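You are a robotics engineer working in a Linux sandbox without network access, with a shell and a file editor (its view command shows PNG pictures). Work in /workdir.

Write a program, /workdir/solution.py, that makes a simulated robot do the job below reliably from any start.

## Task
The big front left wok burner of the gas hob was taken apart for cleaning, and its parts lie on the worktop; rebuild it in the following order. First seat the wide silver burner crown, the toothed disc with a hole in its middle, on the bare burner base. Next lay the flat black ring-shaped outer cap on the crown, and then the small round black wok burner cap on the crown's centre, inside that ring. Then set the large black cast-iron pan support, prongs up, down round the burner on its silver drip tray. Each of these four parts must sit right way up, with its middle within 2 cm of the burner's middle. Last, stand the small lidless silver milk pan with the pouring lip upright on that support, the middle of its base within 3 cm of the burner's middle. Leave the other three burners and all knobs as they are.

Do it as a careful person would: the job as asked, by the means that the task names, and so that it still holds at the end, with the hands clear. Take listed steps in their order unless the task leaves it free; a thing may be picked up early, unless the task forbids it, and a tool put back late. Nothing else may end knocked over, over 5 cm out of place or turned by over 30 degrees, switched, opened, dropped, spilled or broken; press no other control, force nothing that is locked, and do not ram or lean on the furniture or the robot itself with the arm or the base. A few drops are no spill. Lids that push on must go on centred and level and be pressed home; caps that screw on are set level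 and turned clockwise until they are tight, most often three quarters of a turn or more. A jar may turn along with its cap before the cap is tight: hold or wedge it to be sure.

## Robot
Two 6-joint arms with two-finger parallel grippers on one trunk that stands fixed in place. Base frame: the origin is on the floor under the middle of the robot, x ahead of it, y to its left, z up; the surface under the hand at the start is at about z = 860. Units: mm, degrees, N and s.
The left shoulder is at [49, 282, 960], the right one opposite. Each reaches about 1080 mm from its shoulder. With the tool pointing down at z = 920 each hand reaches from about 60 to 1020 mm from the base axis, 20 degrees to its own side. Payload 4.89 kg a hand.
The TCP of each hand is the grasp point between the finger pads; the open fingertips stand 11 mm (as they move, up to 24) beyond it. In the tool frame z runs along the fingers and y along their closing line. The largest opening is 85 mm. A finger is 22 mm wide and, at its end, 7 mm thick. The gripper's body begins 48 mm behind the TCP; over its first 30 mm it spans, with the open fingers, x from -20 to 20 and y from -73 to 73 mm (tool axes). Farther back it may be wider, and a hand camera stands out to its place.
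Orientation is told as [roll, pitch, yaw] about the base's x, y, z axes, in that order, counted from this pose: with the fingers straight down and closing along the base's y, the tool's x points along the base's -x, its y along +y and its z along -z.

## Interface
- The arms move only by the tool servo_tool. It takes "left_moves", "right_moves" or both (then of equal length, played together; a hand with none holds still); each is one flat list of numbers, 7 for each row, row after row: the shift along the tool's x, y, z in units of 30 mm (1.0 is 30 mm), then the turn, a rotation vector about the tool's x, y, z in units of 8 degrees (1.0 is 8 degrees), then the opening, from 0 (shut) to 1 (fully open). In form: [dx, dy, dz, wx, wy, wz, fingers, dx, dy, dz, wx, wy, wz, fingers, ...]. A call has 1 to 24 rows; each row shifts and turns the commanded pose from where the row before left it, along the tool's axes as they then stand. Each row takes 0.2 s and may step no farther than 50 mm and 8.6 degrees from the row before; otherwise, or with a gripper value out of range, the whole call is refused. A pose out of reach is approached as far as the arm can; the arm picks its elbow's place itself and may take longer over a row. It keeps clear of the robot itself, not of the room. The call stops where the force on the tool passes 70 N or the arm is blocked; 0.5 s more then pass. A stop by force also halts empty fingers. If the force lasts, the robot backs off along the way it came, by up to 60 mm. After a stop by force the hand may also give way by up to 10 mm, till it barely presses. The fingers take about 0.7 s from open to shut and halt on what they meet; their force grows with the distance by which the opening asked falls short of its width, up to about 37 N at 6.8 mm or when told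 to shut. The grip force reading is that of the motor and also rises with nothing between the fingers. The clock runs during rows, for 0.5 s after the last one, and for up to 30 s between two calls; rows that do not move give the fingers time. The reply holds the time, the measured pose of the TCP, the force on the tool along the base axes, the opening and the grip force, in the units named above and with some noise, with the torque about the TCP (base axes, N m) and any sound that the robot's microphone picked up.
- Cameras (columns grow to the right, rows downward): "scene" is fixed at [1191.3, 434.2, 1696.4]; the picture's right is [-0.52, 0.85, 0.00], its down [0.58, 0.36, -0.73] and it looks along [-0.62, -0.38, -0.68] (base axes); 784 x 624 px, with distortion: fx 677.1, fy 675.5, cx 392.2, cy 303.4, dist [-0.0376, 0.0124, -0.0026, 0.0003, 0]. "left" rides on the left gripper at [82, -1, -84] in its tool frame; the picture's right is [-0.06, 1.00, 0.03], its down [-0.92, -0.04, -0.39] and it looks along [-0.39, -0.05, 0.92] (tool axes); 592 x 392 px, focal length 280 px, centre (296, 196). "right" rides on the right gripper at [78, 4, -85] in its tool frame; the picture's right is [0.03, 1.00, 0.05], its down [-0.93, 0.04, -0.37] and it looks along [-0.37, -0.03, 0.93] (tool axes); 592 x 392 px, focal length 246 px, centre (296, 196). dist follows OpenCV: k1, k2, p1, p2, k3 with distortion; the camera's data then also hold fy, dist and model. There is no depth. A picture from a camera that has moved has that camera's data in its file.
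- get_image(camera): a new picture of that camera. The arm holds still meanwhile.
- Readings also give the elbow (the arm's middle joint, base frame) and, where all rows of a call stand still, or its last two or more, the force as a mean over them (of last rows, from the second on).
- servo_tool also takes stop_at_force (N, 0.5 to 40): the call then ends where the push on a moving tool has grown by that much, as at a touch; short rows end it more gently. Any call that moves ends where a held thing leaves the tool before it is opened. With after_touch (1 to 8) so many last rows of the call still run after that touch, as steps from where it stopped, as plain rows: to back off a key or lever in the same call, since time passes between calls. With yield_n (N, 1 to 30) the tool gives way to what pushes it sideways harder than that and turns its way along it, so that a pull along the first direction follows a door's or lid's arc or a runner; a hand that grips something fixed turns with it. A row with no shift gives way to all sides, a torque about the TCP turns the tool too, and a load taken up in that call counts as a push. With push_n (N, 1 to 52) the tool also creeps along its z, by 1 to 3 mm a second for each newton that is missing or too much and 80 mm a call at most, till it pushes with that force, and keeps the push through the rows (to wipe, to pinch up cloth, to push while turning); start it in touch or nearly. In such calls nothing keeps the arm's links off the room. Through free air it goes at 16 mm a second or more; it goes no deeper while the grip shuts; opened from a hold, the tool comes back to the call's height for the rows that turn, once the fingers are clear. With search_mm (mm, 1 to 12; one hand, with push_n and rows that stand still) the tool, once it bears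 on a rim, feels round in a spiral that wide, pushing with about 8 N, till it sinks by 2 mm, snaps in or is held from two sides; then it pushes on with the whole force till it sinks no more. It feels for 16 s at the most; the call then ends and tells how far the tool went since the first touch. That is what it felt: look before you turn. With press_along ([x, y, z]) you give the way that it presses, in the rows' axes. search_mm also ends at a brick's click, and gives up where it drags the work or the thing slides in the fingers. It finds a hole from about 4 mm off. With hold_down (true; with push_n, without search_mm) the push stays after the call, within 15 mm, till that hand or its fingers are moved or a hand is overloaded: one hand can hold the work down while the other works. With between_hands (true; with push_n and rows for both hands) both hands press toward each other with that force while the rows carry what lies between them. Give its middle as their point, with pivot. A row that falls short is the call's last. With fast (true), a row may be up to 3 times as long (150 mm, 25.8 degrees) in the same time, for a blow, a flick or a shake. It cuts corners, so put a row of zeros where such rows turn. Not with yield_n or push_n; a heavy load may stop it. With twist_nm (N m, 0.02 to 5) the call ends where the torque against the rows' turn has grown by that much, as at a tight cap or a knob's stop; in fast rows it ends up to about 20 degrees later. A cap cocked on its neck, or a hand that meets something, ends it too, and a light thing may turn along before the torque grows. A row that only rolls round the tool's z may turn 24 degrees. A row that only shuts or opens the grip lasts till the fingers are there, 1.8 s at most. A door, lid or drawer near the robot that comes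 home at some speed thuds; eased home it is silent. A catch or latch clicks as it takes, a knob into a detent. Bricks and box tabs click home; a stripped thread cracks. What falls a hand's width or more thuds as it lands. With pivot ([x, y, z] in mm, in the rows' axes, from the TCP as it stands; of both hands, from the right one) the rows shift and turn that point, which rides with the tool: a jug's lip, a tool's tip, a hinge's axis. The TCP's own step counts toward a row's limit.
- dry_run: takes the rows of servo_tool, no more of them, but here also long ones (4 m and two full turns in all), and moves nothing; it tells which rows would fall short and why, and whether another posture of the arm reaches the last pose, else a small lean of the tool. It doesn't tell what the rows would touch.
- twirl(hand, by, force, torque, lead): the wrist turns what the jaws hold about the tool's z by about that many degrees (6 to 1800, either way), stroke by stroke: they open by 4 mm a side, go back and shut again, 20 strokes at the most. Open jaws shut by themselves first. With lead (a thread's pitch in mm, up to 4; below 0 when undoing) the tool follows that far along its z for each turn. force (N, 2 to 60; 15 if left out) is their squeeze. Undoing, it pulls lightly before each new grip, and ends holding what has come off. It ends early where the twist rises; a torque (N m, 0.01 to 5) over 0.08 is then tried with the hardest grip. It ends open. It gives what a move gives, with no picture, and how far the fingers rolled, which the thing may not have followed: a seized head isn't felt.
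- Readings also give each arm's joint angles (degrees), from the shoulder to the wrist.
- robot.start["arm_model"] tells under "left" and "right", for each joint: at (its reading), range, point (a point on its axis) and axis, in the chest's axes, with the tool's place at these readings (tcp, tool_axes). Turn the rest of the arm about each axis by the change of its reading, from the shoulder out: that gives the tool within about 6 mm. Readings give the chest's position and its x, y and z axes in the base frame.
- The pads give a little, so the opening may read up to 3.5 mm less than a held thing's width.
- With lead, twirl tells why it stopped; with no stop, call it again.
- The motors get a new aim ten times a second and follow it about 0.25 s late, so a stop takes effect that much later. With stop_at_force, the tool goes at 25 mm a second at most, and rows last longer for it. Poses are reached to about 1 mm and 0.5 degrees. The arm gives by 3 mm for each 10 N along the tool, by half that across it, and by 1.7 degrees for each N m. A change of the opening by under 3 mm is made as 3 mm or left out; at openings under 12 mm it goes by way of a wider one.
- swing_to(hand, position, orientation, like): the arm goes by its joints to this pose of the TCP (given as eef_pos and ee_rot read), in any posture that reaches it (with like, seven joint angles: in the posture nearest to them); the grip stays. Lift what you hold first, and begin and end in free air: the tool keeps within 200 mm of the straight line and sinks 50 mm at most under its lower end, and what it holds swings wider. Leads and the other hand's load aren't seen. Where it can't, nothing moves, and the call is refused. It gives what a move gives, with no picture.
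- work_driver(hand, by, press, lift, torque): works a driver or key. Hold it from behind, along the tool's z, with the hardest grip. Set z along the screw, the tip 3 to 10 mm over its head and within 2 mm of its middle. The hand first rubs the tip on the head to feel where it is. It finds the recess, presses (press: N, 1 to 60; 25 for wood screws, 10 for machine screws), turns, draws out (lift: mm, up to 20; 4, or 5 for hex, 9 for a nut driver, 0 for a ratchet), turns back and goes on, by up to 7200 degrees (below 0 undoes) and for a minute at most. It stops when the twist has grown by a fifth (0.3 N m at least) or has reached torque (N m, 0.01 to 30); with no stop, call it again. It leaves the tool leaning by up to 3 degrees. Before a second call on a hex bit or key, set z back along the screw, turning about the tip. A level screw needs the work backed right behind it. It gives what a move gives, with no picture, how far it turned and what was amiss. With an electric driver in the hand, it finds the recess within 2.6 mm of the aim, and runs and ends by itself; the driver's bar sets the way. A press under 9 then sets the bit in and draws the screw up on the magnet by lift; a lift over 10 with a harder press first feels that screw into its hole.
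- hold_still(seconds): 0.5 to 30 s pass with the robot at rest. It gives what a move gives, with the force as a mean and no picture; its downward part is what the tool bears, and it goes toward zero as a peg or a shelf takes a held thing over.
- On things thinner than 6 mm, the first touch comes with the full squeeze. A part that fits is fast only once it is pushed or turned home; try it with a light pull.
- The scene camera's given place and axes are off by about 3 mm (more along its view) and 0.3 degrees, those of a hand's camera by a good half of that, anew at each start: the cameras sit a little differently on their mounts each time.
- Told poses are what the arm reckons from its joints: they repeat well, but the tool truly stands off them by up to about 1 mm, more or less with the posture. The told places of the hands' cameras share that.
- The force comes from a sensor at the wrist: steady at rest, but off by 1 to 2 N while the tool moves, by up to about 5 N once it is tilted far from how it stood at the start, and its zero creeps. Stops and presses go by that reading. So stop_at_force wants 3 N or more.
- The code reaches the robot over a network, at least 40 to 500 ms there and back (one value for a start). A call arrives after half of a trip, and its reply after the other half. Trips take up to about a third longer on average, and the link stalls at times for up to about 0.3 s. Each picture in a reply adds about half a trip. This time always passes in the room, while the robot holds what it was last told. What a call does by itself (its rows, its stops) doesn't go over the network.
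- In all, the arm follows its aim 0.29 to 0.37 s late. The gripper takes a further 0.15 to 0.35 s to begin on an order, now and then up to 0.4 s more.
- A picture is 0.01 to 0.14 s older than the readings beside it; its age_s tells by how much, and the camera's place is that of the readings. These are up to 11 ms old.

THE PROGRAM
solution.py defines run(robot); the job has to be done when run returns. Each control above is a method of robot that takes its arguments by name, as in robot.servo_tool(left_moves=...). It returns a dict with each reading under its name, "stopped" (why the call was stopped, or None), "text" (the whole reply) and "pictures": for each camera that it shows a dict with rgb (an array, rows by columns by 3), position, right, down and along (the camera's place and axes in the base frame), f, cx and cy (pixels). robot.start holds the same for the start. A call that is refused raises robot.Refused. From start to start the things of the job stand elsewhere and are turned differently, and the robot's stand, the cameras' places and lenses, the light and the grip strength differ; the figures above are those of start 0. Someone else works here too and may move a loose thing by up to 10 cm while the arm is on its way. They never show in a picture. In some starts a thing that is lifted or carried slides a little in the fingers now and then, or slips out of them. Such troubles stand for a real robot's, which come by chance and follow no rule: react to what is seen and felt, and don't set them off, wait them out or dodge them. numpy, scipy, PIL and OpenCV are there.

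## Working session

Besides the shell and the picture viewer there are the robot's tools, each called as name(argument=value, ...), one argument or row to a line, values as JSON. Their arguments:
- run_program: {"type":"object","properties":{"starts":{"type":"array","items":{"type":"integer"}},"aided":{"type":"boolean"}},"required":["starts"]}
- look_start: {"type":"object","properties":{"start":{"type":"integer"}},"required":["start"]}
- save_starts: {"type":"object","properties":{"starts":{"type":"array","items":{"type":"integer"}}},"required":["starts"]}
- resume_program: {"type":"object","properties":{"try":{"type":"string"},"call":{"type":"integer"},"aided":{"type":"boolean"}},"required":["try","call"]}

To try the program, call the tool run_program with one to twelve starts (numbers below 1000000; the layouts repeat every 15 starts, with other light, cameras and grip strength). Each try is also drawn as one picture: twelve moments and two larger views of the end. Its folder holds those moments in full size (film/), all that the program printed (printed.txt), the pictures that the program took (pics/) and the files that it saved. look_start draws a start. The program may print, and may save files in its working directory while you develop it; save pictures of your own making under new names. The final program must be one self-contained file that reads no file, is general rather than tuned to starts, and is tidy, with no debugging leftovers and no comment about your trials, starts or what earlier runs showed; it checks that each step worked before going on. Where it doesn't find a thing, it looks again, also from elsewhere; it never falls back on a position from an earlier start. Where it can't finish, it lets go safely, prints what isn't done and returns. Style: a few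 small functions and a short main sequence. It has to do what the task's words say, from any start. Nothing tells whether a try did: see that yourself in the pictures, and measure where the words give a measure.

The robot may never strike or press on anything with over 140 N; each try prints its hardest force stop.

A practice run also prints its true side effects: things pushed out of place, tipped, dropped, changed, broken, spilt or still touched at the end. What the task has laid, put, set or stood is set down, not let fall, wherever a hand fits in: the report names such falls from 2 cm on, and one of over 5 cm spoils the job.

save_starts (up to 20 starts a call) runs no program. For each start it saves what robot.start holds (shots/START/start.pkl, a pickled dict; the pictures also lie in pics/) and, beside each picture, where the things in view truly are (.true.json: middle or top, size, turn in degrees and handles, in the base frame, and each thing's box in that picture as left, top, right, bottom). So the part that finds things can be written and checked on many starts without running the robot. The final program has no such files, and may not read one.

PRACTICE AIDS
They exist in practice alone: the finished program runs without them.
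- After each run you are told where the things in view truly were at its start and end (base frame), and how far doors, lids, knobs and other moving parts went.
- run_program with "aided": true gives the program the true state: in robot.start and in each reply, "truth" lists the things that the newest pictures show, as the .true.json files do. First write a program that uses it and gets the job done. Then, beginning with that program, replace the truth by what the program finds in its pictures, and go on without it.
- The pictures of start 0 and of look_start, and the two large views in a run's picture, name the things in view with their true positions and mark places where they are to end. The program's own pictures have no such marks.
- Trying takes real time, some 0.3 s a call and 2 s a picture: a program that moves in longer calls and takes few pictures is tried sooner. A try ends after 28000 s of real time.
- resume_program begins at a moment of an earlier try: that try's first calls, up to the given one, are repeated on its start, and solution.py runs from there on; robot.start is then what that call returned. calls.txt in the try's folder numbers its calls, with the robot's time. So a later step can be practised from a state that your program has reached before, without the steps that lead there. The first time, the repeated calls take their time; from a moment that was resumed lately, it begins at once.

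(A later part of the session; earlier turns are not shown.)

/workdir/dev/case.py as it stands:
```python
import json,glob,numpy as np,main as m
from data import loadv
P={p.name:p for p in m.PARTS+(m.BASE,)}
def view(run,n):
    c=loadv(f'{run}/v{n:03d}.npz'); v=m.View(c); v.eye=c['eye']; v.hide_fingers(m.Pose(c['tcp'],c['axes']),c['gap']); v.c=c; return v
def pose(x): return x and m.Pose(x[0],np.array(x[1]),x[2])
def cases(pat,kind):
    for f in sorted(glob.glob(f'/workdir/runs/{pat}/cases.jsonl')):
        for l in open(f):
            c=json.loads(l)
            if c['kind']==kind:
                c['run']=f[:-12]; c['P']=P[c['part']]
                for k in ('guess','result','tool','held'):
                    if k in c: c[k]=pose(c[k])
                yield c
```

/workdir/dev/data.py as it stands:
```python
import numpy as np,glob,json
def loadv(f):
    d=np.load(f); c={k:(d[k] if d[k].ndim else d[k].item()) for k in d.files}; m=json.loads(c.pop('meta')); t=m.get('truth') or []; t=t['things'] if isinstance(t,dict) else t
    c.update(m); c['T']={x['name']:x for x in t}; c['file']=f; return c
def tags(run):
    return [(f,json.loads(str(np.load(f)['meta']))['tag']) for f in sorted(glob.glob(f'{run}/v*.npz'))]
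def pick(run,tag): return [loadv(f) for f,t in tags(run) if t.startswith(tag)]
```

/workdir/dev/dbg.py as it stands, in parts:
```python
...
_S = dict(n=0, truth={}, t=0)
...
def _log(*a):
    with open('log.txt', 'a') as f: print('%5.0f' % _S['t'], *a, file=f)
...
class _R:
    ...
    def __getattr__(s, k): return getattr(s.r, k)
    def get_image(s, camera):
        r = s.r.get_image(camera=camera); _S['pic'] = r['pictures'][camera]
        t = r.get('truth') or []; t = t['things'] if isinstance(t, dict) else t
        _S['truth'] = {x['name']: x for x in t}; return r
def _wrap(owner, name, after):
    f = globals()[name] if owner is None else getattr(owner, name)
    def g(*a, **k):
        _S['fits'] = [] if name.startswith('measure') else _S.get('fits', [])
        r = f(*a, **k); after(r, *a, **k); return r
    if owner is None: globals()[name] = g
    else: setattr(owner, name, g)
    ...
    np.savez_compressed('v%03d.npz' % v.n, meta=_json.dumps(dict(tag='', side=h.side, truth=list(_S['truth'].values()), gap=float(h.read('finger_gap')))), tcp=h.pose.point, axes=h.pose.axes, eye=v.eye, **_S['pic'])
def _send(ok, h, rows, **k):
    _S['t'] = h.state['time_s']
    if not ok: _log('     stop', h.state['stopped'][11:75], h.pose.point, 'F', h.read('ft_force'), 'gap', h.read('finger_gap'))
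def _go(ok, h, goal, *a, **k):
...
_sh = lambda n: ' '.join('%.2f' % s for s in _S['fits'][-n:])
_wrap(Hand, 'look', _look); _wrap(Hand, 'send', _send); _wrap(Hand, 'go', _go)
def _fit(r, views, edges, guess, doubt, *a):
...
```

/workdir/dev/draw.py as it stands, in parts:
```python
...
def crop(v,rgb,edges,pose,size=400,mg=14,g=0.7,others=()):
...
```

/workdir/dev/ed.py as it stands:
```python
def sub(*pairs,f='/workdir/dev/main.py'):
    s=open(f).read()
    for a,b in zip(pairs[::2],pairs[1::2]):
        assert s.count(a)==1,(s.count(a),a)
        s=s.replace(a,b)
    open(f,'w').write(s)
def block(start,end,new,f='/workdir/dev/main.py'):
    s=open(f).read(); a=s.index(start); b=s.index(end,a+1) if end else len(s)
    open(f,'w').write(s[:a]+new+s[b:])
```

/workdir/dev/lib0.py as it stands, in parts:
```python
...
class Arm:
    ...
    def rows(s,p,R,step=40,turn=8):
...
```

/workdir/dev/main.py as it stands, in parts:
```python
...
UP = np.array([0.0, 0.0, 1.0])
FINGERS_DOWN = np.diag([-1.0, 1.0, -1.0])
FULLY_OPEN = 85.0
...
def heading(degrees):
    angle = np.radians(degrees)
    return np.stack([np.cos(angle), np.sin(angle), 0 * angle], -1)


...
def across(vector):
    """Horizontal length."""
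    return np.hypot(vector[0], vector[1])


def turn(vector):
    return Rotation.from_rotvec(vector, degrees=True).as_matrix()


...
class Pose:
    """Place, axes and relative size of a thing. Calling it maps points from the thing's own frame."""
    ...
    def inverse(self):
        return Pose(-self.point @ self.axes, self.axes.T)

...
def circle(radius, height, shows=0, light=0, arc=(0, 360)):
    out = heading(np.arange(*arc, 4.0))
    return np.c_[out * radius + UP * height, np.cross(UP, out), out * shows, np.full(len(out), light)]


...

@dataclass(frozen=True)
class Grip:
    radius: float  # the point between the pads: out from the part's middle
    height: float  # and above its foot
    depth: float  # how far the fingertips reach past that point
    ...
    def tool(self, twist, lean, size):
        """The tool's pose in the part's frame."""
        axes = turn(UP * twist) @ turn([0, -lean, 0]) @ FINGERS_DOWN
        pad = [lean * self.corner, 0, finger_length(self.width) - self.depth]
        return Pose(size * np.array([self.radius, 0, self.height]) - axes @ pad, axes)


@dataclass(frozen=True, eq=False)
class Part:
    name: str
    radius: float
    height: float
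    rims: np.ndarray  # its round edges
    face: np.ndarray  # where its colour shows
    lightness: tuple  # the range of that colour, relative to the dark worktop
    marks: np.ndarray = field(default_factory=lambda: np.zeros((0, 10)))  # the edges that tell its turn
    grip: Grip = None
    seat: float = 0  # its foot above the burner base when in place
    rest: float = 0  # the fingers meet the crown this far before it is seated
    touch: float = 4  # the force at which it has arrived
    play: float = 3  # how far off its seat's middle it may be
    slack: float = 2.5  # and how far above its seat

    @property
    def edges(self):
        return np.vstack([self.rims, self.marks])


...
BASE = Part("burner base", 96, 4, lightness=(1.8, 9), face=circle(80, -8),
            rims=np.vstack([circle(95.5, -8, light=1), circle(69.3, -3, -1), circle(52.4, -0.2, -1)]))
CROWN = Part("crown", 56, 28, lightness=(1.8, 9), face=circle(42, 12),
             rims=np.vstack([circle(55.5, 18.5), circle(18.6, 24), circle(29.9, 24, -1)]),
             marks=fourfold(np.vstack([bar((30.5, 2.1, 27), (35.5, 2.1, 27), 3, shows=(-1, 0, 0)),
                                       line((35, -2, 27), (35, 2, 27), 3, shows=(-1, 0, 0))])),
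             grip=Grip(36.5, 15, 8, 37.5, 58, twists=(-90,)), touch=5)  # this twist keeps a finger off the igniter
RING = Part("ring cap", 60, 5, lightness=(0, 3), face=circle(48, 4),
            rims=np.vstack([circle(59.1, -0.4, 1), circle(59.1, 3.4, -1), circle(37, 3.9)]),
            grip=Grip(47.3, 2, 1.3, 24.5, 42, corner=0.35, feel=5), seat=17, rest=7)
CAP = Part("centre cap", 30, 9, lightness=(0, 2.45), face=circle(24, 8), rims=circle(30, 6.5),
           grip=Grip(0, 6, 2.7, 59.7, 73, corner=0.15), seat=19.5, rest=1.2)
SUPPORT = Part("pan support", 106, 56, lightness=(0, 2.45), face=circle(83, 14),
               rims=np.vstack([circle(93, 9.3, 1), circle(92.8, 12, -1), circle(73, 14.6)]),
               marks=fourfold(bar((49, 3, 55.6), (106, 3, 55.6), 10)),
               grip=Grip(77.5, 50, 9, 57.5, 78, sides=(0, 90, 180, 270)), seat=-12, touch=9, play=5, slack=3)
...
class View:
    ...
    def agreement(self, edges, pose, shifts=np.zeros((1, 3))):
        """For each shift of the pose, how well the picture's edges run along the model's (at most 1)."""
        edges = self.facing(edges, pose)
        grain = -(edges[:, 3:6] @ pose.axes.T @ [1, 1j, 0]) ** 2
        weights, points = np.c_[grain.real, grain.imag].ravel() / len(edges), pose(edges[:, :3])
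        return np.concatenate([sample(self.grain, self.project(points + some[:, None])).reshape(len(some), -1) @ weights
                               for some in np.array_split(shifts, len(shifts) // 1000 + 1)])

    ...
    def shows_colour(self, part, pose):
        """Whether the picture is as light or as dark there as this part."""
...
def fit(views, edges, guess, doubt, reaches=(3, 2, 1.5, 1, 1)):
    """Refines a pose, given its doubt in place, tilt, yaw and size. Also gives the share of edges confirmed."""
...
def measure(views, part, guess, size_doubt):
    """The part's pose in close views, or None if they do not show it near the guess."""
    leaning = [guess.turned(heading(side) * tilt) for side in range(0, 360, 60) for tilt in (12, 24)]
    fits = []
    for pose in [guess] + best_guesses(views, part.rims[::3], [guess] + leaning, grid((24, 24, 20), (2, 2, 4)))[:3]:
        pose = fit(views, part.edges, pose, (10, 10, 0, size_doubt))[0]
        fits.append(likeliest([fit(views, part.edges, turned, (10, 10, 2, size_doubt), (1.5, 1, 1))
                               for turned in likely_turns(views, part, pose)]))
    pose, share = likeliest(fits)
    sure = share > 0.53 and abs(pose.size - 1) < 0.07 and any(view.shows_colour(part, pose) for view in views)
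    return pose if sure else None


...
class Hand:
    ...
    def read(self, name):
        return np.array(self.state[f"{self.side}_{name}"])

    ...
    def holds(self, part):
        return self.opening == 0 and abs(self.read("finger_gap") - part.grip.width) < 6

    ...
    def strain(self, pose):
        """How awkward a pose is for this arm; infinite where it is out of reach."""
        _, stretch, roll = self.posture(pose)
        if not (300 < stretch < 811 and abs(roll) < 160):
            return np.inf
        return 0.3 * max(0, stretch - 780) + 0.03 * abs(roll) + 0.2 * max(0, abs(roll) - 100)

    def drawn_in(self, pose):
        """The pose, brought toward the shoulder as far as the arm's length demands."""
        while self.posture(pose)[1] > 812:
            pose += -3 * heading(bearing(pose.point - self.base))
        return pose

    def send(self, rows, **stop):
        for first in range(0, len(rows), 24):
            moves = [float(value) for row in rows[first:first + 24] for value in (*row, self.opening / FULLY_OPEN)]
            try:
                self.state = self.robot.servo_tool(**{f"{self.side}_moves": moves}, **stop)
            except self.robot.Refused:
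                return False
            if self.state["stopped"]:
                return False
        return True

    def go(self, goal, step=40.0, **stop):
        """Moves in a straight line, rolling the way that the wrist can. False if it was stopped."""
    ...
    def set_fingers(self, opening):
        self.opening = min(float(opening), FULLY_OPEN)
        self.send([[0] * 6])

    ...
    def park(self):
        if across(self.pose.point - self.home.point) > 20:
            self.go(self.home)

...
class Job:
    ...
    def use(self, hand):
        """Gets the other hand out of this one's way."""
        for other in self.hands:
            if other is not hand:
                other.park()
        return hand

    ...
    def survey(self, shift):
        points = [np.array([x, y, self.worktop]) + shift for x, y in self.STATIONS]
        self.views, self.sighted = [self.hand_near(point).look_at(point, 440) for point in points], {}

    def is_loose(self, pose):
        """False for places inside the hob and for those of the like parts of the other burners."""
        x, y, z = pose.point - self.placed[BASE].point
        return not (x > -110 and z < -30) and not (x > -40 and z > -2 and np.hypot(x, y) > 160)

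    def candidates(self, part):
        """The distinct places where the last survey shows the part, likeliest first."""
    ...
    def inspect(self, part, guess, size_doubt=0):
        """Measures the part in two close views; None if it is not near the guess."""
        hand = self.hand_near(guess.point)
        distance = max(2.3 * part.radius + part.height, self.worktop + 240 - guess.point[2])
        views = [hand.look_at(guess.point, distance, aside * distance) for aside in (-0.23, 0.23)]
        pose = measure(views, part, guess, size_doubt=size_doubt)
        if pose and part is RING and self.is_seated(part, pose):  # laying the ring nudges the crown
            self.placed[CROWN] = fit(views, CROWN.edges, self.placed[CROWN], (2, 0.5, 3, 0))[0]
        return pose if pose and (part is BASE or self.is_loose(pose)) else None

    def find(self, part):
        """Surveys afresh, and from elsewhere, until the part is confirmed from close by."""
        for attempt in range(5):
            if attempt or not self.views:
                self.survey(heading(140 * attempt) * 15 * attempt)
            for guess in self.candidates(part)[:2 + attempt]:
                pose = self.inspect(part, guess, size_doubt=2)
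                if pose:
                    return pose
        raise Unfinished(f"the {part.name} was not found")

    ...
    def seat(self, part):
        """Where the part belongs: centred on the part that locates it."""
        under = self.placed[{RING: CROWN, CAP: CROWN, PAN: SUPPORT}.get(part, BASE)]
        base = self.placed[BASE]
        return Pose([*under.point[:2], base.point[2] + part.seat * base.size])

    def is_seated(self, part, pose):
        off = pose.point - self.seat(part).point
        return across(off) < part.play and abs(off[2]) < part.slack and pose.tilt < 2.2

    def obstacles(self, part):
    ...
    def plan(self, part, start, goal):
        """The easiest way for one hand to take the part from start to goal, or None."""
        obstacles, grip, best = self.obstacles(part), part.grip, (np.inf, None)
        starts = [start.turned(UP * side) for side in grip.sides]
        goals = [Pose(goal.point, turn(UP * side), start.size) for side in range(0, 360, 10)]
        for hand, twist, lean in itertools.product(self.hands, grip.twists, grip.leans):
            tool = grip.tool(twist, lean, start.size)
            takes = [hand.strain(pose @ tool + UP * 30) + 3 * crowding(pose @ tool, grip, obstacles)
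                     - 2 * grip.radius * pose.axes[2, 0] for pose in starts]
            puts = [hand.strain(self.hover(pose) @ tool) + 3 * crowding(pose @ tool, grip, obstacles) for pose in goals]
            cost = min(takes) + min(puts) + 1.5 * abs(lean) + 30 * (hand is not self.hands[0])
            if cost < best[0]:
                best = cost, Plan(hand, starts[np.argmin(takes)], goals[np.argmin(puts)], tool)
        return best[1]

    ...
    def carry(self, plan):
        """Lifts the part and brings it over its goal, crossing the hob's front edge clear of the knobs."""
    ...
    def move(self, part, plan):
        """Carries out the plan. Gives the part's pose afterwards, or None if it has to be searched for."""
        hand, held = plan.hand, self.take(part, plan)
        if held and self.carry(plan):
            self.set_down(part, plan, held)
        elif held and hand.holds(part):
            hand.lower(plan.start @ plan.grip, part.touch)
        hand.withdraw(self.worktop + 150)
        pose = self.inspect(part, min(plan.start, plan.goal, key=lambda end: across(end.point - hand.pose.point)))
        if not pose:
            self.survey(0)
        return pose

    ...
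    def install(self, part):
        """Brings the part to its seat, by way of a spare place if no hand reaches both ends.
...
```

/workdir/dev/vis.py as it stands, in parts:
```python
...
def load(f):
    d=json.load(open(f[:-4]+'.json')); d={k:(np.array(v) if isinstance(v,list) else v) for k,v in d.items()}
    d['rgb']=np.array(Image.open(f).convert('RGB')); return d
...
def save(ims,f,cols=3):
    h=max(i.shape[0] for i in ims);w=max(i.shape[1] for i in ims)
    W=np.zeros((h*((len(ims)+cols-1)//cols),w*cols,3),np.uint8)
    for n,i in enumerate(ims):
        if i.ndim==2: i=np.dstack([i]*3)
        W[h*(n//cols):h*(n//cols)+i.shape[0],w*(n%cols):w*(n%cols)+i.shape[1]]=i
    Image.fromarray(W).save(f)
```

```bash
cd /workdir/dev && cat > t8.py <<'E'
from case import *; import sys,collections
np.set_printoptions(precision=2,suppress=True,linewidth=200)
TN={m.CROWN:'wok burner crown',m.RING:'ring-shaped outer burner cap',m.CAP:'wok burner cap',m.SUPPORT:'large pan support',m.BASE:'wok burner base'}
def T(v,p):
    t=v.c['T'].get(TN[p]); return None if t is None else np.array(t.get('centre',t.get('top')))
D=collections.defaultdict(list)
for f in sorted(glob.glob(f'/workdir/runs/{sys.argv[1]}/cases.jsonl')):
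    run=f[:-12]; L={}
    for l in open(f):
        c=json.loads(l); p=P[c['part']]; r=pose(c.get('result'))
        if not r: continue
        if c['kind']=='measure':
            L[p]=r
            if p is m.RING and m.CROWN in L and m.across(r.point-L[m.CROWN].point)<3 and r.tilt<2.2:
                L[m.CROWN]=m.fit([view(run,k) for k in c['views']],m.CROWN.edges,L[m.CROWN],(2,.5,3,0))[0]
        if c['kind']=='held' and p is not m.PAN and m.BASE in L:
            w=pose(c['tool'])@r
            if m.across(w.point-L[m.BASE].point)>15 or w.point[2]<L[m.BASE].point[2]+p.seat+9: continue
            loc=m.CROWN if p in(m.RING,m.CAP) else m.BASE; ref=m.RING if p is m.CAP else loc
            if loc not in L or ref not in L: continue
            v=view(run,c['views'][0])
            if T(v,p) is None or T(v,loc) is None: continue
            true=T(v,p)-T(v,loc)
            q,sh=m.fit([v],ref.edges,L[ref],(2,.3,2,0))
            D[p.name].append([*(w.point-L[loc].point-true)[:2],*(w.point-L[loc].point-(q.point-L[ref].point)-true)[:2],sh,*(w.point-q.point-true)[:2],(q.point-L[ref].point)[2]])
for k,a in D.items():
    a=np.array(a); print(k,len(a),'\n mean',a.mean(0),'\n sd',a.std(0),'\n max',abs(a).max(0),'min sh',a[:,4].min())
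E
python t8.py '01[0-7]*'
```

```text
crown 31 
 mean [ 0.54 -0.09  0.53 -0.02  0.52  0.53 -0.02  0.47] 
 sd [0.58 0.5  0.49 0.48 0.03 0.49 0.48 0.52] 
 max [1.62 1.4  1.57 1.   0.58 1.57 1.   1.54] min sh 0.443287193775177
ring cap 31 
 mean [-0.16 -0.08  0.06 -0.07  0.67  0.06 -0.07  0.71] 
 sd [0.78 0.63 0.74 0.57 0.04 0.74 0.57 0.46] 
 max [1.67 1.53 2.02 1.38 0.74 2.02 1.38 1.6 ] min sh 0.6005908250808716
centre cap 99 
 mean [ 0.02 -0.18  0.23 -0.15  0.62  0.27 -0.1   0.52] 
 sd [0.74 0.96 0.68 0.8  0.08 0.81 0.85 0.28] 
 max [1.91 2.66 2.28 2.33 0.78 2.49 2.   1.2 ] min sh 0.4664403796195984
pan support 29 
 mean [ 0.03  0.02 -0.12  0.07  0.37 -0.12  0.07  0.59] 
 sd [0.78 0.76 0.86 0.8  0.06 0.86 0.8  0.62] 
 max [3.29 2.98 3.8  3.22 0.44 3.8  3.22 1.79] min sh 0.20786355435848236
```

```bash
cd /workdir && python - <<'E'
import glob,re,numpy as np,collections
R={'crown':56,'ring cap':60,'centre cap':30,'pan support':106,'milk pan':90}
D=collections.defaultdict(list)
for f in sorted(glob.glob('runs/0[01]*/log.txt')):
    prev=''
    for l in open(f):
        x=re.search(r'SEATED (.*?) \[(.*?)\] tilt (\S+)',l)
        if x and 'measure' in prev:
            t=re.search(r'TRUE .* tilt (\d+)',prev)
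            o=[float(v) for v in x[2].split()]
            if t and np.hypot(o[0],o[1])<8: D[x[1],int(t[1])>0].append((round(abs(o[2])+R[x[1]]*np.sin(np.radians(float(x[3]))),1),o[2],float(x[3]),int(t[1]),round(np.hypot(o[0],o[1]),1)))
        prev=l
for k in sorted(D):
    a=sorted(D[k]); print(k,len(a),[tuple(map(float,b)) for b in (a[:6] if k[1] else a[-5:])],'maxoff',max(b[4] for b in a))
E
```

```text
('centre cap', False) 35 [(2.2, 0.6, 3.1, 0.0, 1.0), (2.2, 1.7, 0.9, 0.0, 0.4), (2.3, 1.8, 0.9, 0.0, 0.3), (2.3, 1.9, 0.8, 0.0, 0.6), (2.3, 2.0, 0.5, 0.0, 1.6)] maxoff 2.8
('centre cap', True) 8 [(2.9, 2.3, 1.1, 180.0, 0.2), (2.9, 2.5, 0.8, 180.0, 0.4), (3.0, 2.4, 1.1, 180.0, 2.6), (3.9, 2.4, 2.8, 5.0, 1.4), (4.0, 1.5, 4.8, 5.0, 1.6), (5.2, 2.9, 4.4, 5.0, 0.7)] maxoff 2.6
('crown', False) 37 [(2.8, 1.5, 1.3, 0.0, 0.5), (3.0, 1.1, 1.9, 0.0, 0.7), (3.3, -2.1, 1.2, 0.0, 0.3), (3.4, 1.4, 2.0, 0.0, 1.1), (3.4, 2.1, 1.3, 0.0, 0.7)] maxoff 1.7
('milk pan', False) 24 [(2.2, 0.9, 0.8, 0.0, 0.8), (2.2, 0.9, 0.8, 0.0, 1.8), (2.4, 0.8, 1.0, 0.0, 1.1), (2.6, 1.3, 0.8, 0.0, 1.7), (4.2, 2.5, 1.1, 0.0, 0.4)] maxoff 5.9
('pan support', False) 29 [(1.7, 1.5, 0.1, 0.0, 1.2), (1.9, 1.3, 0.3, 0.0, 2.0), (2.1, -1.4, 0.4, 0.0, 0.4), (2.1, 1.5, 0.3, 0.0, 2.1), (2.5, 1.9, 0.3, 0.0, 1.1)] maxoff 2.4
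('ring cap', False) 36 [(1.6, -1.2, 0.4, 0.0, 0.6), (1.6, 1.0, 0.6, 0.0, 0.6), (1.6, 1.2, 0.4, 0.0, 0.9), (1.8, 1.4, 0.4, 0.0, 0.4), (2.2, -1.6, 0.6, 0.0, 0.5)] maxoff 1.6
('ring cap', True) 2 [(14.2, 6.7, 7.2, 7.0, 0.8), (14.5, 6.9, 7.3, 8.0, 0.6)] maxoff 0.8
```

```bash
cd /workdir && grep -l "tilt 1[0-9][0-9] " runs/*/log.txt; for f in $(grep -l "tilt 1[0-9][0-9] " runs/*/log.txt); do grep -n -B8 -m1 "tilt 1[0-9][0-9] " $f | cut -c1-220;  grep -A1 "measure.*tilt 1[0-9][0-9] " $f | cut -c1-160; done
```

```text
runs/016_start9/log.txt
92-  400 SEATED ring cap [ 0.4  0.5 -0.3] tilt 0.1
93-  400 SEATED ring cap [-0.   0.4 -0.3] tilt 0.1
94-  400  plan centre cap ('left', 'sides 40 100 lean 5 twist -90') goal [903.2 200.7 940.6]
95-  407    pre v68 [-1.5 -0.4  0.1] 0.96
96-  414      slow end - aim [ 0.1  0.4 -0.3] F [-0.1  0.5  0.9]
97-  416    held v69 [ 502.  -352.3  850.9] tilt 0.2 yaw 40 size 1.002 slid [-0.2 -0.1 -0.7] [-0.2 -0.6  0. ] sh 0.97 0.97 0.97 0.80 | TRUE [ 503.  -352.   850.5] tilt 0 yaw 16.0
98-  416    take True gap 59.5 N 26.2 off [-1.4  0.  -0.2]
99-  420      stop row 7 (left hand): the held thing left the tool; the commanded p [ 503.  -351.8  998.5] F [0.  0.5 0.5] gap 8.3
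100:  434  measure v70 centre cap [ 530.  -335.5  848.8] tilt 0.7 yaw 40 size 1.002 sh 0.97 | TRUE [ 529.  -336.   850.5] tilt 180 yaw -120.0
  434  measure v70 centre cap [ 530.  -335.5  848.8] tilt 0.7 yaw 40 size 1.002 sh 0.97 | TRUE [ 529.  -336.   850.5] tilt 180 yaw -120.0
  434  plan centre cap ('left', 'sides 40 100 lean 5 twist -90') goal [903.2 200.7 940.6]
--
  477  measure v75 centre cap [902.8 200.7 943.1] tilt 0.8 yaw 100 size 1.002 sh 0.87 | TRUE [903.  201.  944.5] tilt 180 yaw -60.0
  477 NOT SEATED centre cap [-0.4  0.1  2.5] tilt 0.8
--
  507  measure v80 centre cap [903.3 200.8 942.9] tilt 1.1 yaw 100 size 1.002 sh 0.89 | TRUE [904.  201.  944.5] tilt 180 yaw -60.0
  507 SEATED centre cap [0.2 0.1 2.3] tilt 1.1
--
  687  measure v117 centre cap [903.5 198.  942.9] tilt 1.1 yaw 100 size 1.002 sh 0.84 | TRUE [904.  198.  944.5] tilt 180 yaw -61.0
  687 SEATED centre cap [ 0.3 -2.6  2.4] tilt 1.1
```

```bash
cd /workdir && python - <<'E'
import glob,re,collections
n=collections.Counter(); mv=collections.Counter()
for f in sorted(glob.glob('runs/0*/log.txt')):
    part=None
    for l in open(f):
        x=re.search(r' plan (.*?) \(',l)
        if x: part=x[1]; mv[part]+=1
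        if 'left the tool' in l and part:
            n[part]+=1; print(f[5:17],part,l[l.index('['):l.index(']')+1])
print(n,mv)
E
cd dev && python - <<'E'
from case import *; from draw import *
run='/workdir/runs/016_start9'; ims=[]
for c in cases('016_start9','measure'):
    if c['part']=='centre cap' and c['views'][0] in (70,75,80) or c['part']=='centre cap' and len(ims)<2:
        for k in c['views']:
            v=view(run,k); ims.append(crop(v,v.c['rgb'],m.CAP.edges[::6],c['result'],300,mg=20))
save(ims,'/workdir/pics/flipcap.png',4)
E
```

```text
008_start7/l milk pan [ 655.  -367.4 1064.2]
008_start7/l milk pan [ 642.8 -310.7 1064.2]
010_start23/ centre cap [ 880.4  130.  1008.6]
010_start25/ pan support [ 702.8  305.2 1051.8]
010_start25/ milk pan [ 611.6 -463.6 1073.8]
010_start25/ milk pan [ 622.4 -515.5 1011.8]
010_start32/ pan support [ 532.4  251.9 1038.9]
011_start37/ milk pan [ 668.6 -463.4 1005.4]
011_start37/ milk pan [ 650.  -257.1 1064.1]
011_start40/ milk pan [ 605.5 -557.8 1021.5]
011_start45/ centre cap [ 412.4 -235.2  973.4]
011_start45/ centre cap [873.5  65.9 983.5]
011_start45/ milk pan [ 577.1 -175.7 1069.6]
016_start14/ pan support [ 476.1  489.8 1042.4]
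016_start4/l crown [ 499.8  223.5 1017. ]
016_start4/l crown [ 542.5  186.9 1018.4]
016_start4/l ring cap [584.4  55.8 987.7]
016_start4/l ring cap [829.1 259.7 999.8]
016_start4/l centre cap [ 508.7  -58.6 1009.1]
016_start9/l ring cap [ 736.9  167.3 1006.8]
016_start9/l centre cap [ 503.  -351.8  998.5]
016_start9/l pan support [ 516.1  499.7 1022.3]
016_start9/l pan support [466.9 490.5 998.6]
016_start9/l milk pan [ 696.7 -519.   997.1]
016_start9/l milk pan [ 663.9 -241.4 1059.3]
017_start1/l milk pan [ 534.4  328.9 1058.2]
017_start1/l milk pan [ 552.   314.5 1058. ]
017_start4/l ring cap [ 545.3  -29.3 1012.1]
017_start4/l milk pan [ 512.  -492.5  947.6]
017_start4/l milk pan [ 511.8 -482.1 1043.9]
017_start9/l ring cap [880.5 176.9 999. ]
Counter({'milk pan': 14, 'centre cap': 5, 'pan support': 5, 'ring cap': 5, 'crown': 2}) Counter({'ring cap': 74, 'milk pan': 68, 'centre cap': 61, 'pan support': 48, 'crown': 46})
```

View /workdir/pics/flipcap.png

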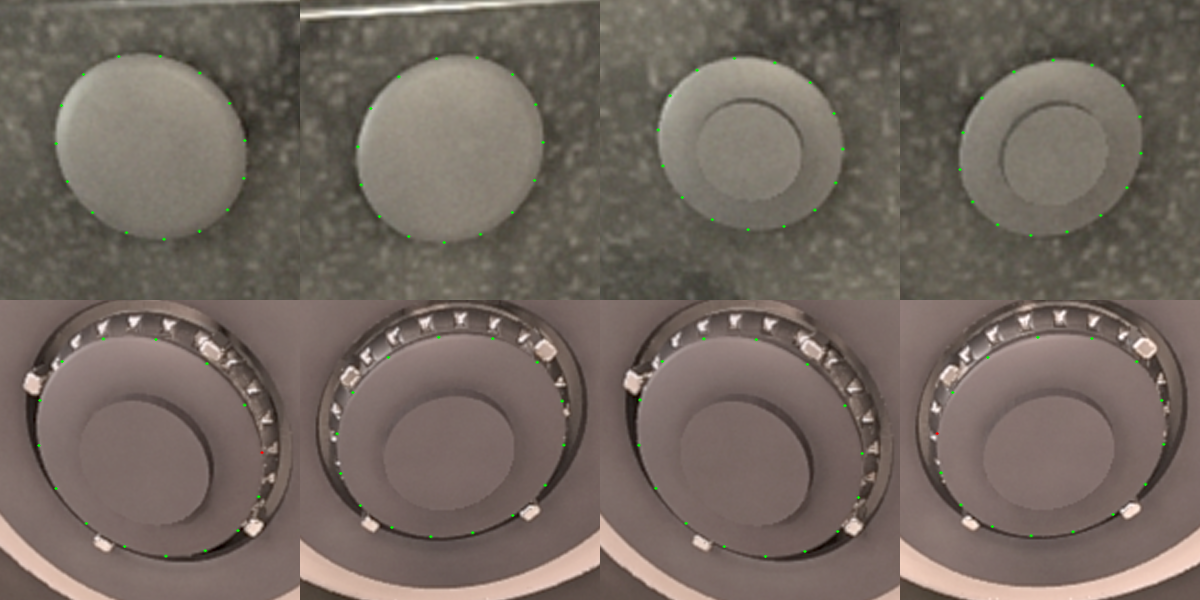

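save_starts(
  starts=[1000,1001,1002,1003,1004,1005,1006,1007,1008,1009,1010,1011,1012,1013,1014,1015,1016,1017,1018,1019],
)

```text
shots/1000: start.pkl, pics/000_scene.true.json, pics/000_right.true.json, pics/000_left.true.json
shots/1001: start.pkl, pics/000_scene.true.json, pics/000_right.true.json, pics/000_left.true.json
shots/1002: start.pkl, pics/000_scene.true.json, pics/000_right.true.json, pics/000_left.true.json
shots/1003: start.pkl, pics/000_scene.true.json, pics/000_right.true.json, pics/000_left.true.json
shots/1004: start.pkl, pics/000_scene.true.json, pics/000_right.true.json, pics/000_left.true.json
shots/1005: start.pkl, pics/000_scene.true.json, pics/000_right.true.json, pics/000_left.true.json
shots/1006: start.pkl, pics/000_scene.true.json, pics/000_right.true.json, pics/000_left.true.json
shots/1007: start.pkl, pics/000_scene.true.json, pics/000_right.true.json, pics/000_left.true.json
shots/1008: start.pkl, pics/000_scene.true.json, pics/000_right.true.json, pics/000_left.true.json
shots/1009: start.pkl, pics/000_scene.true.json, pics/000_right.true.json, pics/000_left.true.json
shots/1010: start.pkl, pics/000_scene.true.json, pics/000_right.true.json, pics/000_left.true.json
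shots/1011: start.pkl, pics/000_scene.true.json, pics/000_right.true.json, pics/000_left.true.json
shots/1012: start.pkl, pics/000_scene.true.json, pics/000_right.true.json, pics/000_left.true.json
shots/1013: start.pkl, pics/000_scene.true.json, pics/000_right.true.json, pics/000_left.true.json
shots/1014: start.pkl, pics/000_scene.true.json, pics/000_right.true.json, pics/000_left.true.json
shots/1015: start.pkl, pics/000_scene.true.json, pics/000_right.true.json, pics/000_left.true.json
shots/1016: start.pkl, pics/000_scene.true.json, pics/000_right.true.json, pics/000_left.true.json
shots/1017: start.pkl, pics/000_scene.true.json, pics/000_right.true.json, pics/000_left.true.json
shots/1018: start.pkl, pics/000_scene.true.json, pics/000_right.true.json, pics/000_left.true.json
shots/1019: start.pkl, pics/000_scene.true.json, pics/000_right.true.json, pics/000_left.true.json
```

```bash
cd /workdir && python - <<'E'
import glob,json,collections
C=collections.defaultdict(collections.Counter)
for f in glob.glob('shots/*/pics/000_scene.true.json'):
    t=json.load(open(f)); t=t['things'] if isinstance(t,dict) else t
    for x in t:
        if x['name'] in ('wok burner crown','ring-shaped outer burner cap','wok burner cap','large pan support','milk pan'): C[x['name']][x.get('tilt')]+=1
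print(dict(C))
import pickle
s=pickle.load(open('shots/1000/start.pkl','rb')); print(s['arm_model']['left']); print(s['arm_model']['right'])
E
grep -n "left the tool" runs/016_start9/calls.txt | head; awk '$0 ~ /^ *(2[0-9][0-9]) /' runs/016_start9/calls.txt | sed -n '1,3p' | cut -c1-150; grep -nE " 4[1-3][0-9]\.[0-9] ?s" runs/016_start9/calls.txt | cut -c1-120
```

```text
{'wok burner crown': Counter({0: 40}), 'ring-shaped outer burner cap': Counter({0: 40}), 'wok burner cap': Counter({0: 40}), 'large pan support': Counter({0: 40}), 'milk pan': Counter({0: 40})}
{'at': [14.2, 4.73, 0.0, 80.97, 85.69, 90.0, 14.19], 'range': [[-170.0, 170.0], [-95.0, 112.0], [0.0, 0.0], [2.0, 164.0], [-66.0, 273.0], [-170.0, 170.0], [-175.0, 175.0]], 'point': [[60.0, 420.0, 0.0], [26.1, 286.2, 0.0], [26.1, 286.2, 0.0], [92.3, 404.6, 423.6], [471.2, 308.7, 452.9], [440.1, 185.6, 452.9], [537.0, 161.0, 352.9]], 'axis': [[0.0, 0.0, -1.0], [0.2454, 0.9694, 0.0], [0.0, 0.0, 0.0], [0.2454, 0.9694, 0.0], [-0.2454, -0.9694, 0.0], [0.9694, -0.2454, -0.0003], [0.0003, -0.0001, 1.0]], 'slides': [False, False, False, False, False, False, False], 'tcp': [536.9, 161.1, 210.8], 'tool_axes': [[-1.0, 0.0003, 0.0003], [0.0003, 1.0, 0.0001], [-0.0003, 0.0001, -1.0]]}
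{'at': [16.96, -5.75, 0.0, 85.96, 80.32, 90.01, 16.99], 'range': [[-170.0, 170.0], [-95.0, 112.0], [0.0, 0.0], [2.0, 164.0], [-66.0, 273.0], [-170.0, 170.0], [-175.0, 175.0]], 'point': [[60.0, -420.0, 0.0], [19.7, -288.0, 0.0], [19.7, -288.0, 0.0], [17.2, -425.7, 422.9], [386.7, -313.0, 489.5], [349.7, -191.5, 489.5], [445.5, -162.3, 389.7]], 'axis': [[0.0, 0.0, 1.0], [-0.2918, 0.9565, 0.0], [0.0, 0.0, 0.0], [-0.2918, 0.9565, 0.0], [0.2918, -0.9565, 0.0], [-0.9565, -0.2918, -0.002], [0.002, 0.0005, -1.0]], 'slides': [False, False, False, False, False, False, False], 'tcp': [445.8, -162.3, 247.7], 'tool_axes': [[-1.0, 0.0005, -0.002], [0.0005, 1.0, 0.0005], [0.002, 0.0005, -1.0]]}
200 339.6 s get_image
201 343.2 s servo_tool
202 344.3 s servo_tool
236:236 411.8 s servo_tool
237:237 414.1 s servo_tool
238:238 415.9 s servo_tool
239:239 415.9 s get_image
240:240 417.7 s servo_tool
241:241 420.1 s servo_tool
242:242 421.3 s servo_tool
243:243 422.9 s servo_tool
244:244 424.2 s servo_tool
245:245 429.6 s servo_tool
246:246 432.5 s servo_tool
247:247 432.5 s get_image
248:248 434.1 s servo_tool
249:249 434.1 s get_image
250:250 437.5 s servo_tool
```

```bash
cd /workdir/dev && python - <<'E'
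from case import *
np.set_printoptions(precision=2,suppress=True,linewidth=200)
F=[];U=[]
for c in cases('01[0-7]*','measure'):
    if c['part']=='centre cap' and c['result']:
        vs=[view(c['run'],k) for k in c['views']]; t=vs[1].c['T'].get('wok burner cap')
        (F if t and t['tilt']>90 else U).append((vs,c['result']))
print(len(F),len(U))
for h in (6,7,8,9,10,11,12):
    print(h,np.array([np.mean([v.agreement(m.circle(r,h),p)[0] for vs,p in F for v in vs]) for r in np.arange(15,19.1,.5)]))
e=m.circle(17.2,10.5)
for S in F,U:
    a=np.array([[np.mean([v.agreement(e,p)[0] for v in vs]),m.fit(vs,e,p,(1,0,0,0))[1]] for vs,p in S]); print(a.min(0),a.max(0))
E
```

```text
4 88
6 [0.28 0.28 0.27 0.3  0.35 0.36 0.33 0.3  0.3 ]
7 [0.25 0.31 0.31 0.3  0.35 0.4  0.39 0.34 0.31]
8 [0.2  0.3  0.35 0.35 0.36 0.42 0.44 0.38 0.31]
9 [0.13 0.25 0.37 0.43 0.42 0.42 0.44 0.38 0.29]
10 [0.09 0.18 0.36 0.51 0.52 0.42 0.36 0.34 0.29]
11 [0.07 0.16 0.34 0.55 0.56 0.4  0.29 0.29 0.29]
12 [0.09 0.19 0.34 0.49 0.5  0.39 0.29 0.26 0.27]
[0.47 0.44] [0.58 0.6 ]
[-0.    0.01] [0.06 0.12]
```

```bash
cd /workdir && python - <<'E'
import glob,re,numpy as np
np.set_printoptions(precision=1,suppress=True,linewidth=200)
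num=lambda s:[float(x) for x in re.findall(r'-?\d+\.?\d*',s)]
A=[]
for f in sorted(glob.glob('runs/01[01678]*/log.txt')):
    row={}; hold=False; last=None
    for l in open(f):
        if 'measure' in l and 'burner base [' in l and 'b' not in row:
            b=re.findall(r'\[(.*?)\]',l); row['b']=num(b[0])[2]-num(b[1])[2]; row['s']=100*(float(re.search(r'size (\S+)',l)[1])-1)
        if 'slow end' in l: last=num(l[l.index('['):])[2]-6
        x=re.search(r'\d SEATED (.*?) \[(.*?)\]',l)
        if x and x[1] not in row: row[x[1]]=num(x[2])[2]; row['t'+x[1]]=last
    r=[row.get(k,np.nan) for k in ('b','s','crown','ring cap','centre cap','pan support','milk pan','tcrown','tring cap','tcentre cap','tpan support')]
    A.append(r)
    if max(abs(r[0]),abs(r[2]))>1.2: print(f[5:16],np.array(r))
print(np.nanmean(A,0),np.nanstd(A,0),len(A))
E
```

```text
010_start21 [-1.6  0.2  1.   1.   1.3  1.1  1.2  1.   0.6  1.8  1.8]
010_start24 [-1.7  0.4  1.1  0.8  1.2  1.1  0.7  1.7  0.5  2.   0.5]
010_start26 [-1.7  0.3  1.4  1.1  1.   1.5  0.9  1.1  0.8  2.1  1.5]
010_start27 [-0.9  0.1  1.3  0.7  1.9  1.3  0.9 -0.6 -0.2  1.8  1.8]
010_start29 [-0.2  0.   1.5  0.7  1.3  1.   0.8  0.7  0.2  1.5  1.1]
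010_start31 [-2.2  0.7  2.1  1.2  1.9  1.5  1.1  2.   1.2  2.6  1.9]
011_start33 [-1.4  0.1  1.1  0.5  0.9  0.8  0.3  0.5  0.   2.2  0.6]
011_start35 [ 1.7 -0.5 -2.1 -1.6 -0.6 -1.4 -0.5 -2.9 -2.4 -0.7 -1.6]
[-0.3  0.1  0.4  0.3  1.1  0.6  0.6  0.1 -0.3  0.9  0.3] [0.9 0.3 0.8 0.7 0.6 0.7 0.7 1.  0.8 2.3 0.9] 29
```

```bash
cd /workdir/dev && cp main.py main_v3.py && python - <<'E'
from ed import *
sub('''        return Pose(size * np.array([self.radius, 0, self.height]) - axes @ pad, axes)
''','''        return Pose(size * np.array([self.radius, 0, self.height]) - axes @ pad, axes)

    def overturned(self, pose):
        """The part's pose, turned upside down about the level of the grip and a quarter turn round."""
        return pose @ Pose(2 * self.height * UP, turn(heading(45) * 180), pose.size)
''',
'''    grip: Grip = None
''','''    underside: np.ndarray = None  # the edges that show only if it lies upside down
    grip: Grip = None
''',
'''rims=circle(30, 6.5),
           grip=Grip(0, 6, 2.7, 59.7, 73, corner=0.15), seat=19.5, rest=1.2)''','''rims=circle(30, 6.5),
           underside=circle(16.8, 11), grip=Grip(0, 6, 2.7, 59.7, 73, corner=0.15), seat=20, rest=1.2)''',
'''    sure = share > 0.53 and abs(pose.size - 1) < 0.07 and any(view.shows_colour(part, pose) for view in views)
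    return pose if sure else None
''','''    if share < 0.53 or abs(pose.size - 1) > 0.07 or not any(view.shows_colour(part, pose) for view in views):
        return None
    if part.underside is not None and np.mean([view.agreement(part.underside, pose) for view in views]) > 0.22:
        return part.grip.overturned(pose)
    return pose
''',
'''    def send(self, rows, **stop):
        for first in range(0, len(rows), 24):
            moves = [float(value) for row in rows[first:first + 24] for value in (*row, self.opening / FULLY_OPEN)]
            try:
                self.state = self.robot.servo_tool(**{f"{self.side}_moves": moves}, **stop)
            except self.robot.Refused:
                return False
            if self.state["stopped"]:
                return False
        return True
''','''    def order(self, control, **arguments):
        """False if the move was refused or stopped."""
        try:
            self.state = control(**arguments)
        except self.robot.Refused:
            return False
        return not self.state["stopped"]

    def send(self, rows, **stop):
        moves = np.c_[rows, np.full(len(rows), self.opening / FULLY_OPEN)]
        calls = [{f"{self.side}_moves": moves[first:first + 24].ravel().tolist()} for first in range(0, len(rows), 24)]
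        return all(self.order(self.robot.servo_tool, **call, **stop) for call in calls)

    def swing(self, goal):
        """Goes by the joints, to the posture most like that of the start."""
        angles = Rotation.from_matrix(goal.axes @ FINGERS_DOWN).as_euler("xyz", degrees=True)
        return self.order(self.robot.swing_to, hand=self.side, position=goal.point.tolist(),
                          orientation=angles.tolist(), like=self.robot.start[f"{self.side}_joint angles"])

    def advance(self, way, **stop):
        """Shifts by this much without turning."""
        return self.send([[*(way @ self.pose.axes / 300), 0, 0, 0]] * 10 + [[0] * 6], **stop)
''',
'''@dataclass
class Plan:
    hand: Hand
''','''def hand_over(part, giver, taker, grip):
    """Turns the held part over by passing it from hand to hand. False if the taker did not get it."""
    side = np.sign(taker.base[1])
    meeting = Pose([520, 0, 1200], turn([-110 * side, 0, 0]) @ FINGERS_DOWN)
    opposite, back = grip.inverse() @ part.grip.overturned(Pose()) @ grip, -50 * meeting.axes[:, 2]
    taker.set_fingers(part.grip.opening)
    if (giver.go(giver.pose + UP * 20, step=6) and giver.go(giver.drawn_in(giver.pose + UP * 250))
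            and giver.swing(meeting @ opposite) and taker.swing(meeting + back)
            and taker.advance((giver.pose @ opposite).point - taker.pose.point, stop_at_force=8)):
        taker.set_fingers(0)
    (giver if taker.holds(part) else taker).set_fingers(part.grip.opening)
    taker.advance(back)
    for hand in (taker, giver):
        hand.swing(Pose(meeting.point + [0, 250 * np.sign(hand.base[1]), 0], FINGERS_DOWN))
    return taker.holds(part)


@dataclass
class Plan:
    hand: Hand
    last_hand: Hand  # the one that sets the part down
''',
'''        return not (x > -110 and z < -30) and not''','''        return not (x > -110 and y < 150 and z < -30) and not''',
'''        if pose and part is RING and self.is_seated(part, pose):  # laying the ring nudges the crown
            self.placed[CROWN] = fit(views, CROWN.edges, self.placed[CROWN], (2, 0.5, 3, 0))[0]
        return pose if pose and (part is BASE or self.is_loose(pose)) else None
''','''        if pose and part in (RING, CAP, SUPPORT) and across(pose.point - self.seat(part).point) < 8:
            self.review(views)
        return pose if pose and (part is BASE or self.is_loose(pose)) else None

    def review(self, views):
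        """Follows the crown, which shifts in its play when touched. Once the ring is on, that shows it best."""
        if RING in self.placed:
            before = self.placed[RING]
            after = self.placed[RING] = measure(views, RING, before, size_doubt=0) or before
        else:
            before = self.placed[CROWN]
            after = fit(views, CROWN.edges, before, (2, 0.5, 3, 0))[0]
        self.placed[CROWN] += (after.point - before.point) * [1, 1, 0]
''',
'''        for attempt in range(5):
            if attempt or not self.views:
                self.survey(heading(140 * attempt) * 15 * attempt)
            for guess in self.candidates(part)[:2 + attempt]:
''','''        for attempt in range(5):
            if attempt or not self.views:
                self.survey(heading(140 * attempt) * 15 * attempt)
            guesses = self.candidates(part)[:2 + attempt]
            if attempt == 1 and part is not BASE:  # a survey misses what leans on the burner
                guesses += [Pose(self.placed[BASE].point + heading(side) * 55 + UP * 5) for side in range(0, 360, 45)]
            for guess in guesses:
''',
'''        base = self.placed[BASE]
        return Pose([*under.point[:2], base.point[2] + part.seat * base.size])
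''','''        level = self.placed.get(CROWN, self.placed[BASE])
        return Pose([*under.point[:2], level.point[2] + part.seat * level.size])
''',
'''        off = pose.point - self.seat(part).point
        return across(off) < part.play and abs(off[2]) < part.slack and pose.tilt < 2.2
''','''        """Whether the part lies level on its seat and has not tipped the ring under it."""
        off = pose.point - self.seat(part).point
        level = pose.tilt < 2.2 and self.placed.get(RING, pose).tilt < 4
        return level and across(off) < part.play and abs(off[2]) < part.slack + 1
''',
'''        """The easiest way for one hand to take the part from start to goal, or None."""
        obstacles, grip, best = self.obstacles(part), part.grip, (np.inf, None)
        starts =''','''        """The easiest way to take the part from start to goal, or None. Upside down, it has to change hands."""
        obstacles, grip, best = self.obstacles(part), part.grip, (np.inf, None)
        pairs = zip(self.hands, self.hands)
        if start.tilt > 90:
            start, pairs = grip.overturned(start), zip(self.hands, self.hands[::-1])
        starts =''',
'''        for hand, twist, lean in itertools.product(self.hands, grip.twists, grip.leans):''','''        for (hand, last), twist, lean in itertools.product(pairs, grip.twists, grip.leans):''',
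'''puts = [hand.strain(''','''puts = [last.strain(''',
'''30 * (hand is not self.hands[0])''','''30 * (last is not self.hands[0])''',
'''Plan(hand, starts''','''Plan(hand, last, starts''',
'''        if held and self.carry(plan):
''','''        if held and hand is not plan.last_hand and hand_over(part, hand, plan.last_hand, plan.grip):
            hand = self.use(plan.last_hand)
            plan = Plan(hand, hand, plan.goal, plan.goal, plan.grip)
        if held and hand is plan.last_hand and self.carry(plan):
''')
sub('''def _send(ok, h, rows, **k):
    _S['t'] = h.state['time_s']
    if not ok: _log('     stop', h.state['stopped'][11:75]''','''def _send(ok, h, control, **k):
    _S['t'] = h.state['time_s']
    if 'like' in k: _log('     swing', h.side, ok, h.pose.point, h.read('joint angles'), 'gap', h.read('finger_gap'))
    if not ok: _log('     stop', (h.state['stopped'] or ' ' * 11 + 'REFUSED')[11:75]''',"_wrap(Hand, 'send', _send)","_wrap(Hand, 'order', _send)",
'''    def get_image(s''','''    def swing_to(s, **k):
        try: return s.r.swing_to(**k)
        except s.r.Refused as e: _log('     refused', e); raise
    def get_image(s''',f='/workdir/dev/dbg.py')
E
python - <<'E'
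import pickle,json
s=pickle.load(open('/workdir/shots/1000/start.pkl','rb')); print(type(s['left_joint angles']))
t=json.load(open('/workdir/shots/1000/pics/000_scene.true.json')); t=t['things'] if isinstance(t,dict) else t
for x in t: print(x['name'],x.get('centre',x.get('top')),x.get('size'))
E
```

```text
<class 'list'>
wok burner crown [577.0, 17.0, 879.0] [111.0, 111.0, 28.0]
wok burner base [909.0, 54.0, 935.0] [126.0, 126.0]
ring-shaped outer burner cap [584.0, -138.0, 867.0] [120.0, 120.0, 4.0]
wok burner head [577.0, 17.0, 885.0] [126.0, 126.0]
wok burner cap [469.0, -322.0, 869.0] [60.0, 60.0, 9.0]
large pan support [658.0, 369.0, 893.0] [186.0, 186.0, 56.0]
wok burner drip tray [909.0, 54.0, 923.0] [191.0, 191.0]
milk pan [597.0, -529.0, 914.0] [288.0, 145.0, 98.0]
wok burner [658.0, 369.0, 920.0] [170.0, 170.0]
battery [827.0, 274.0, 896.0] [33.0, 33.0, 62.0]
battery drawer [824.0, 74.0, 881.0] None
wok burner knob [804.0, -100.0, 944.0] None
back right burner knob [793.0, -221.0, 944.0] None
back left burner knob [798.0, -160.0, 944.0] None
wok burner knob top [804.0, -100.0, 931.0] None
small burner knob [787.0, -281.0, 944.0] None
```

View /workdir/shots/1000/pics/000_scene.png

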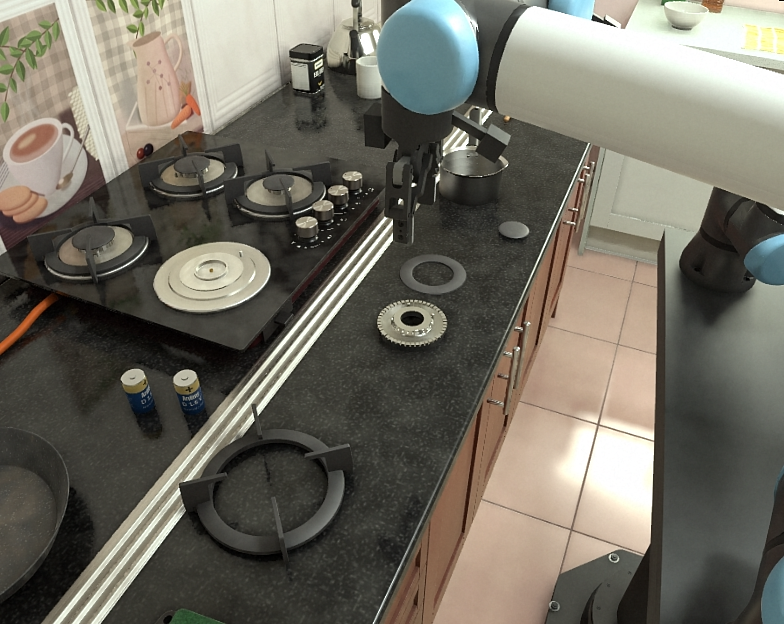

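```bash
cd /workdir/dev && sed -i 's/Pose(\[520, 0, 1200\]/Pose([560, 0, 1200]/' main.py && grep -E "measure v(8|4[0-9]|5[0-9]|6[0-9]) " ../runs/016_start9/log.txt | cut -c1-150 && cat > t_res.py <<'E'

# harness: goes on from a resumed moment with crown and ring in place
def _run(robot):
    job = Job(robot)
    job.placed = {BASE: Pose([903.5, 201, 920.5]), CROWN: Pose([903.2, 200.7, 920.5], turn(UP * 136)), RING: Pose([903.2, 201.1, 937.6])}
    job.worktop = 850.5
    job.survey(0)
    job.install(CAP)
    for hand in job.hands: hand.park()
E
cat main.py dbg.py t_res.py > ../solution.py
```

```text
   29  measure v8 burner base [903.4 201.3 921.1] tilt 0.2 yaw -0 size 0.997 sh 0.88 | TRUE [904. 201. 920.] tilt None yaw -88.0
  248  measure v46 ring cap [673.1 157.4 853.8] tilt 2.1 yaw -0 size 0.997 sh 0.92 | TRUE [674.  158.  852.9] tilt 3 yaw 4.0
  252  measure v48 crown [902.7 200.9 920.8] tilt 0.5 yaw 58 size 0.999 sh 0.77 | TRUE [903.  201.  920.8] tilt 0 yaw 54.0
  291  measure v53 ring cap [903.  201.1 937.9] tilt 0.3 yaw 100 size 0.997 sh 0.85 | TRUE [904.  201.  937.9] tilt 0 yaw 55.0
  301  measure v55 centre cap [ 501.6 -353.1  849.9] tilt 0.6 yaw -0 size 1.002 sh 0.97 | TRUE [ 501.  -354.   850.5] tilt 0 yaw -69.0
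  340  measure v59 centre cap [885.3 195.6 945.2] tilt 3.1 yaw 100 size 1.002 sh 0.91 | TRUE [886.  196.  944.5] tilt 3 yaw 1.0
  390  measure v64 centre cap [ 503.3 -352.1  850.4] tilt 0.7 yaw -140 size 1.002 sh 0.97 | TRUE [ 503.  -352.   850.5] tilt 0 yaw 16.0
  400  measure v66 ring cap [903.1 201.1 937.8] tilt 0.1 yaw 100 size 0.997 sh 0.81 | TRUE [904.  201.  937.9] tilt 0 yaw 55.0
```

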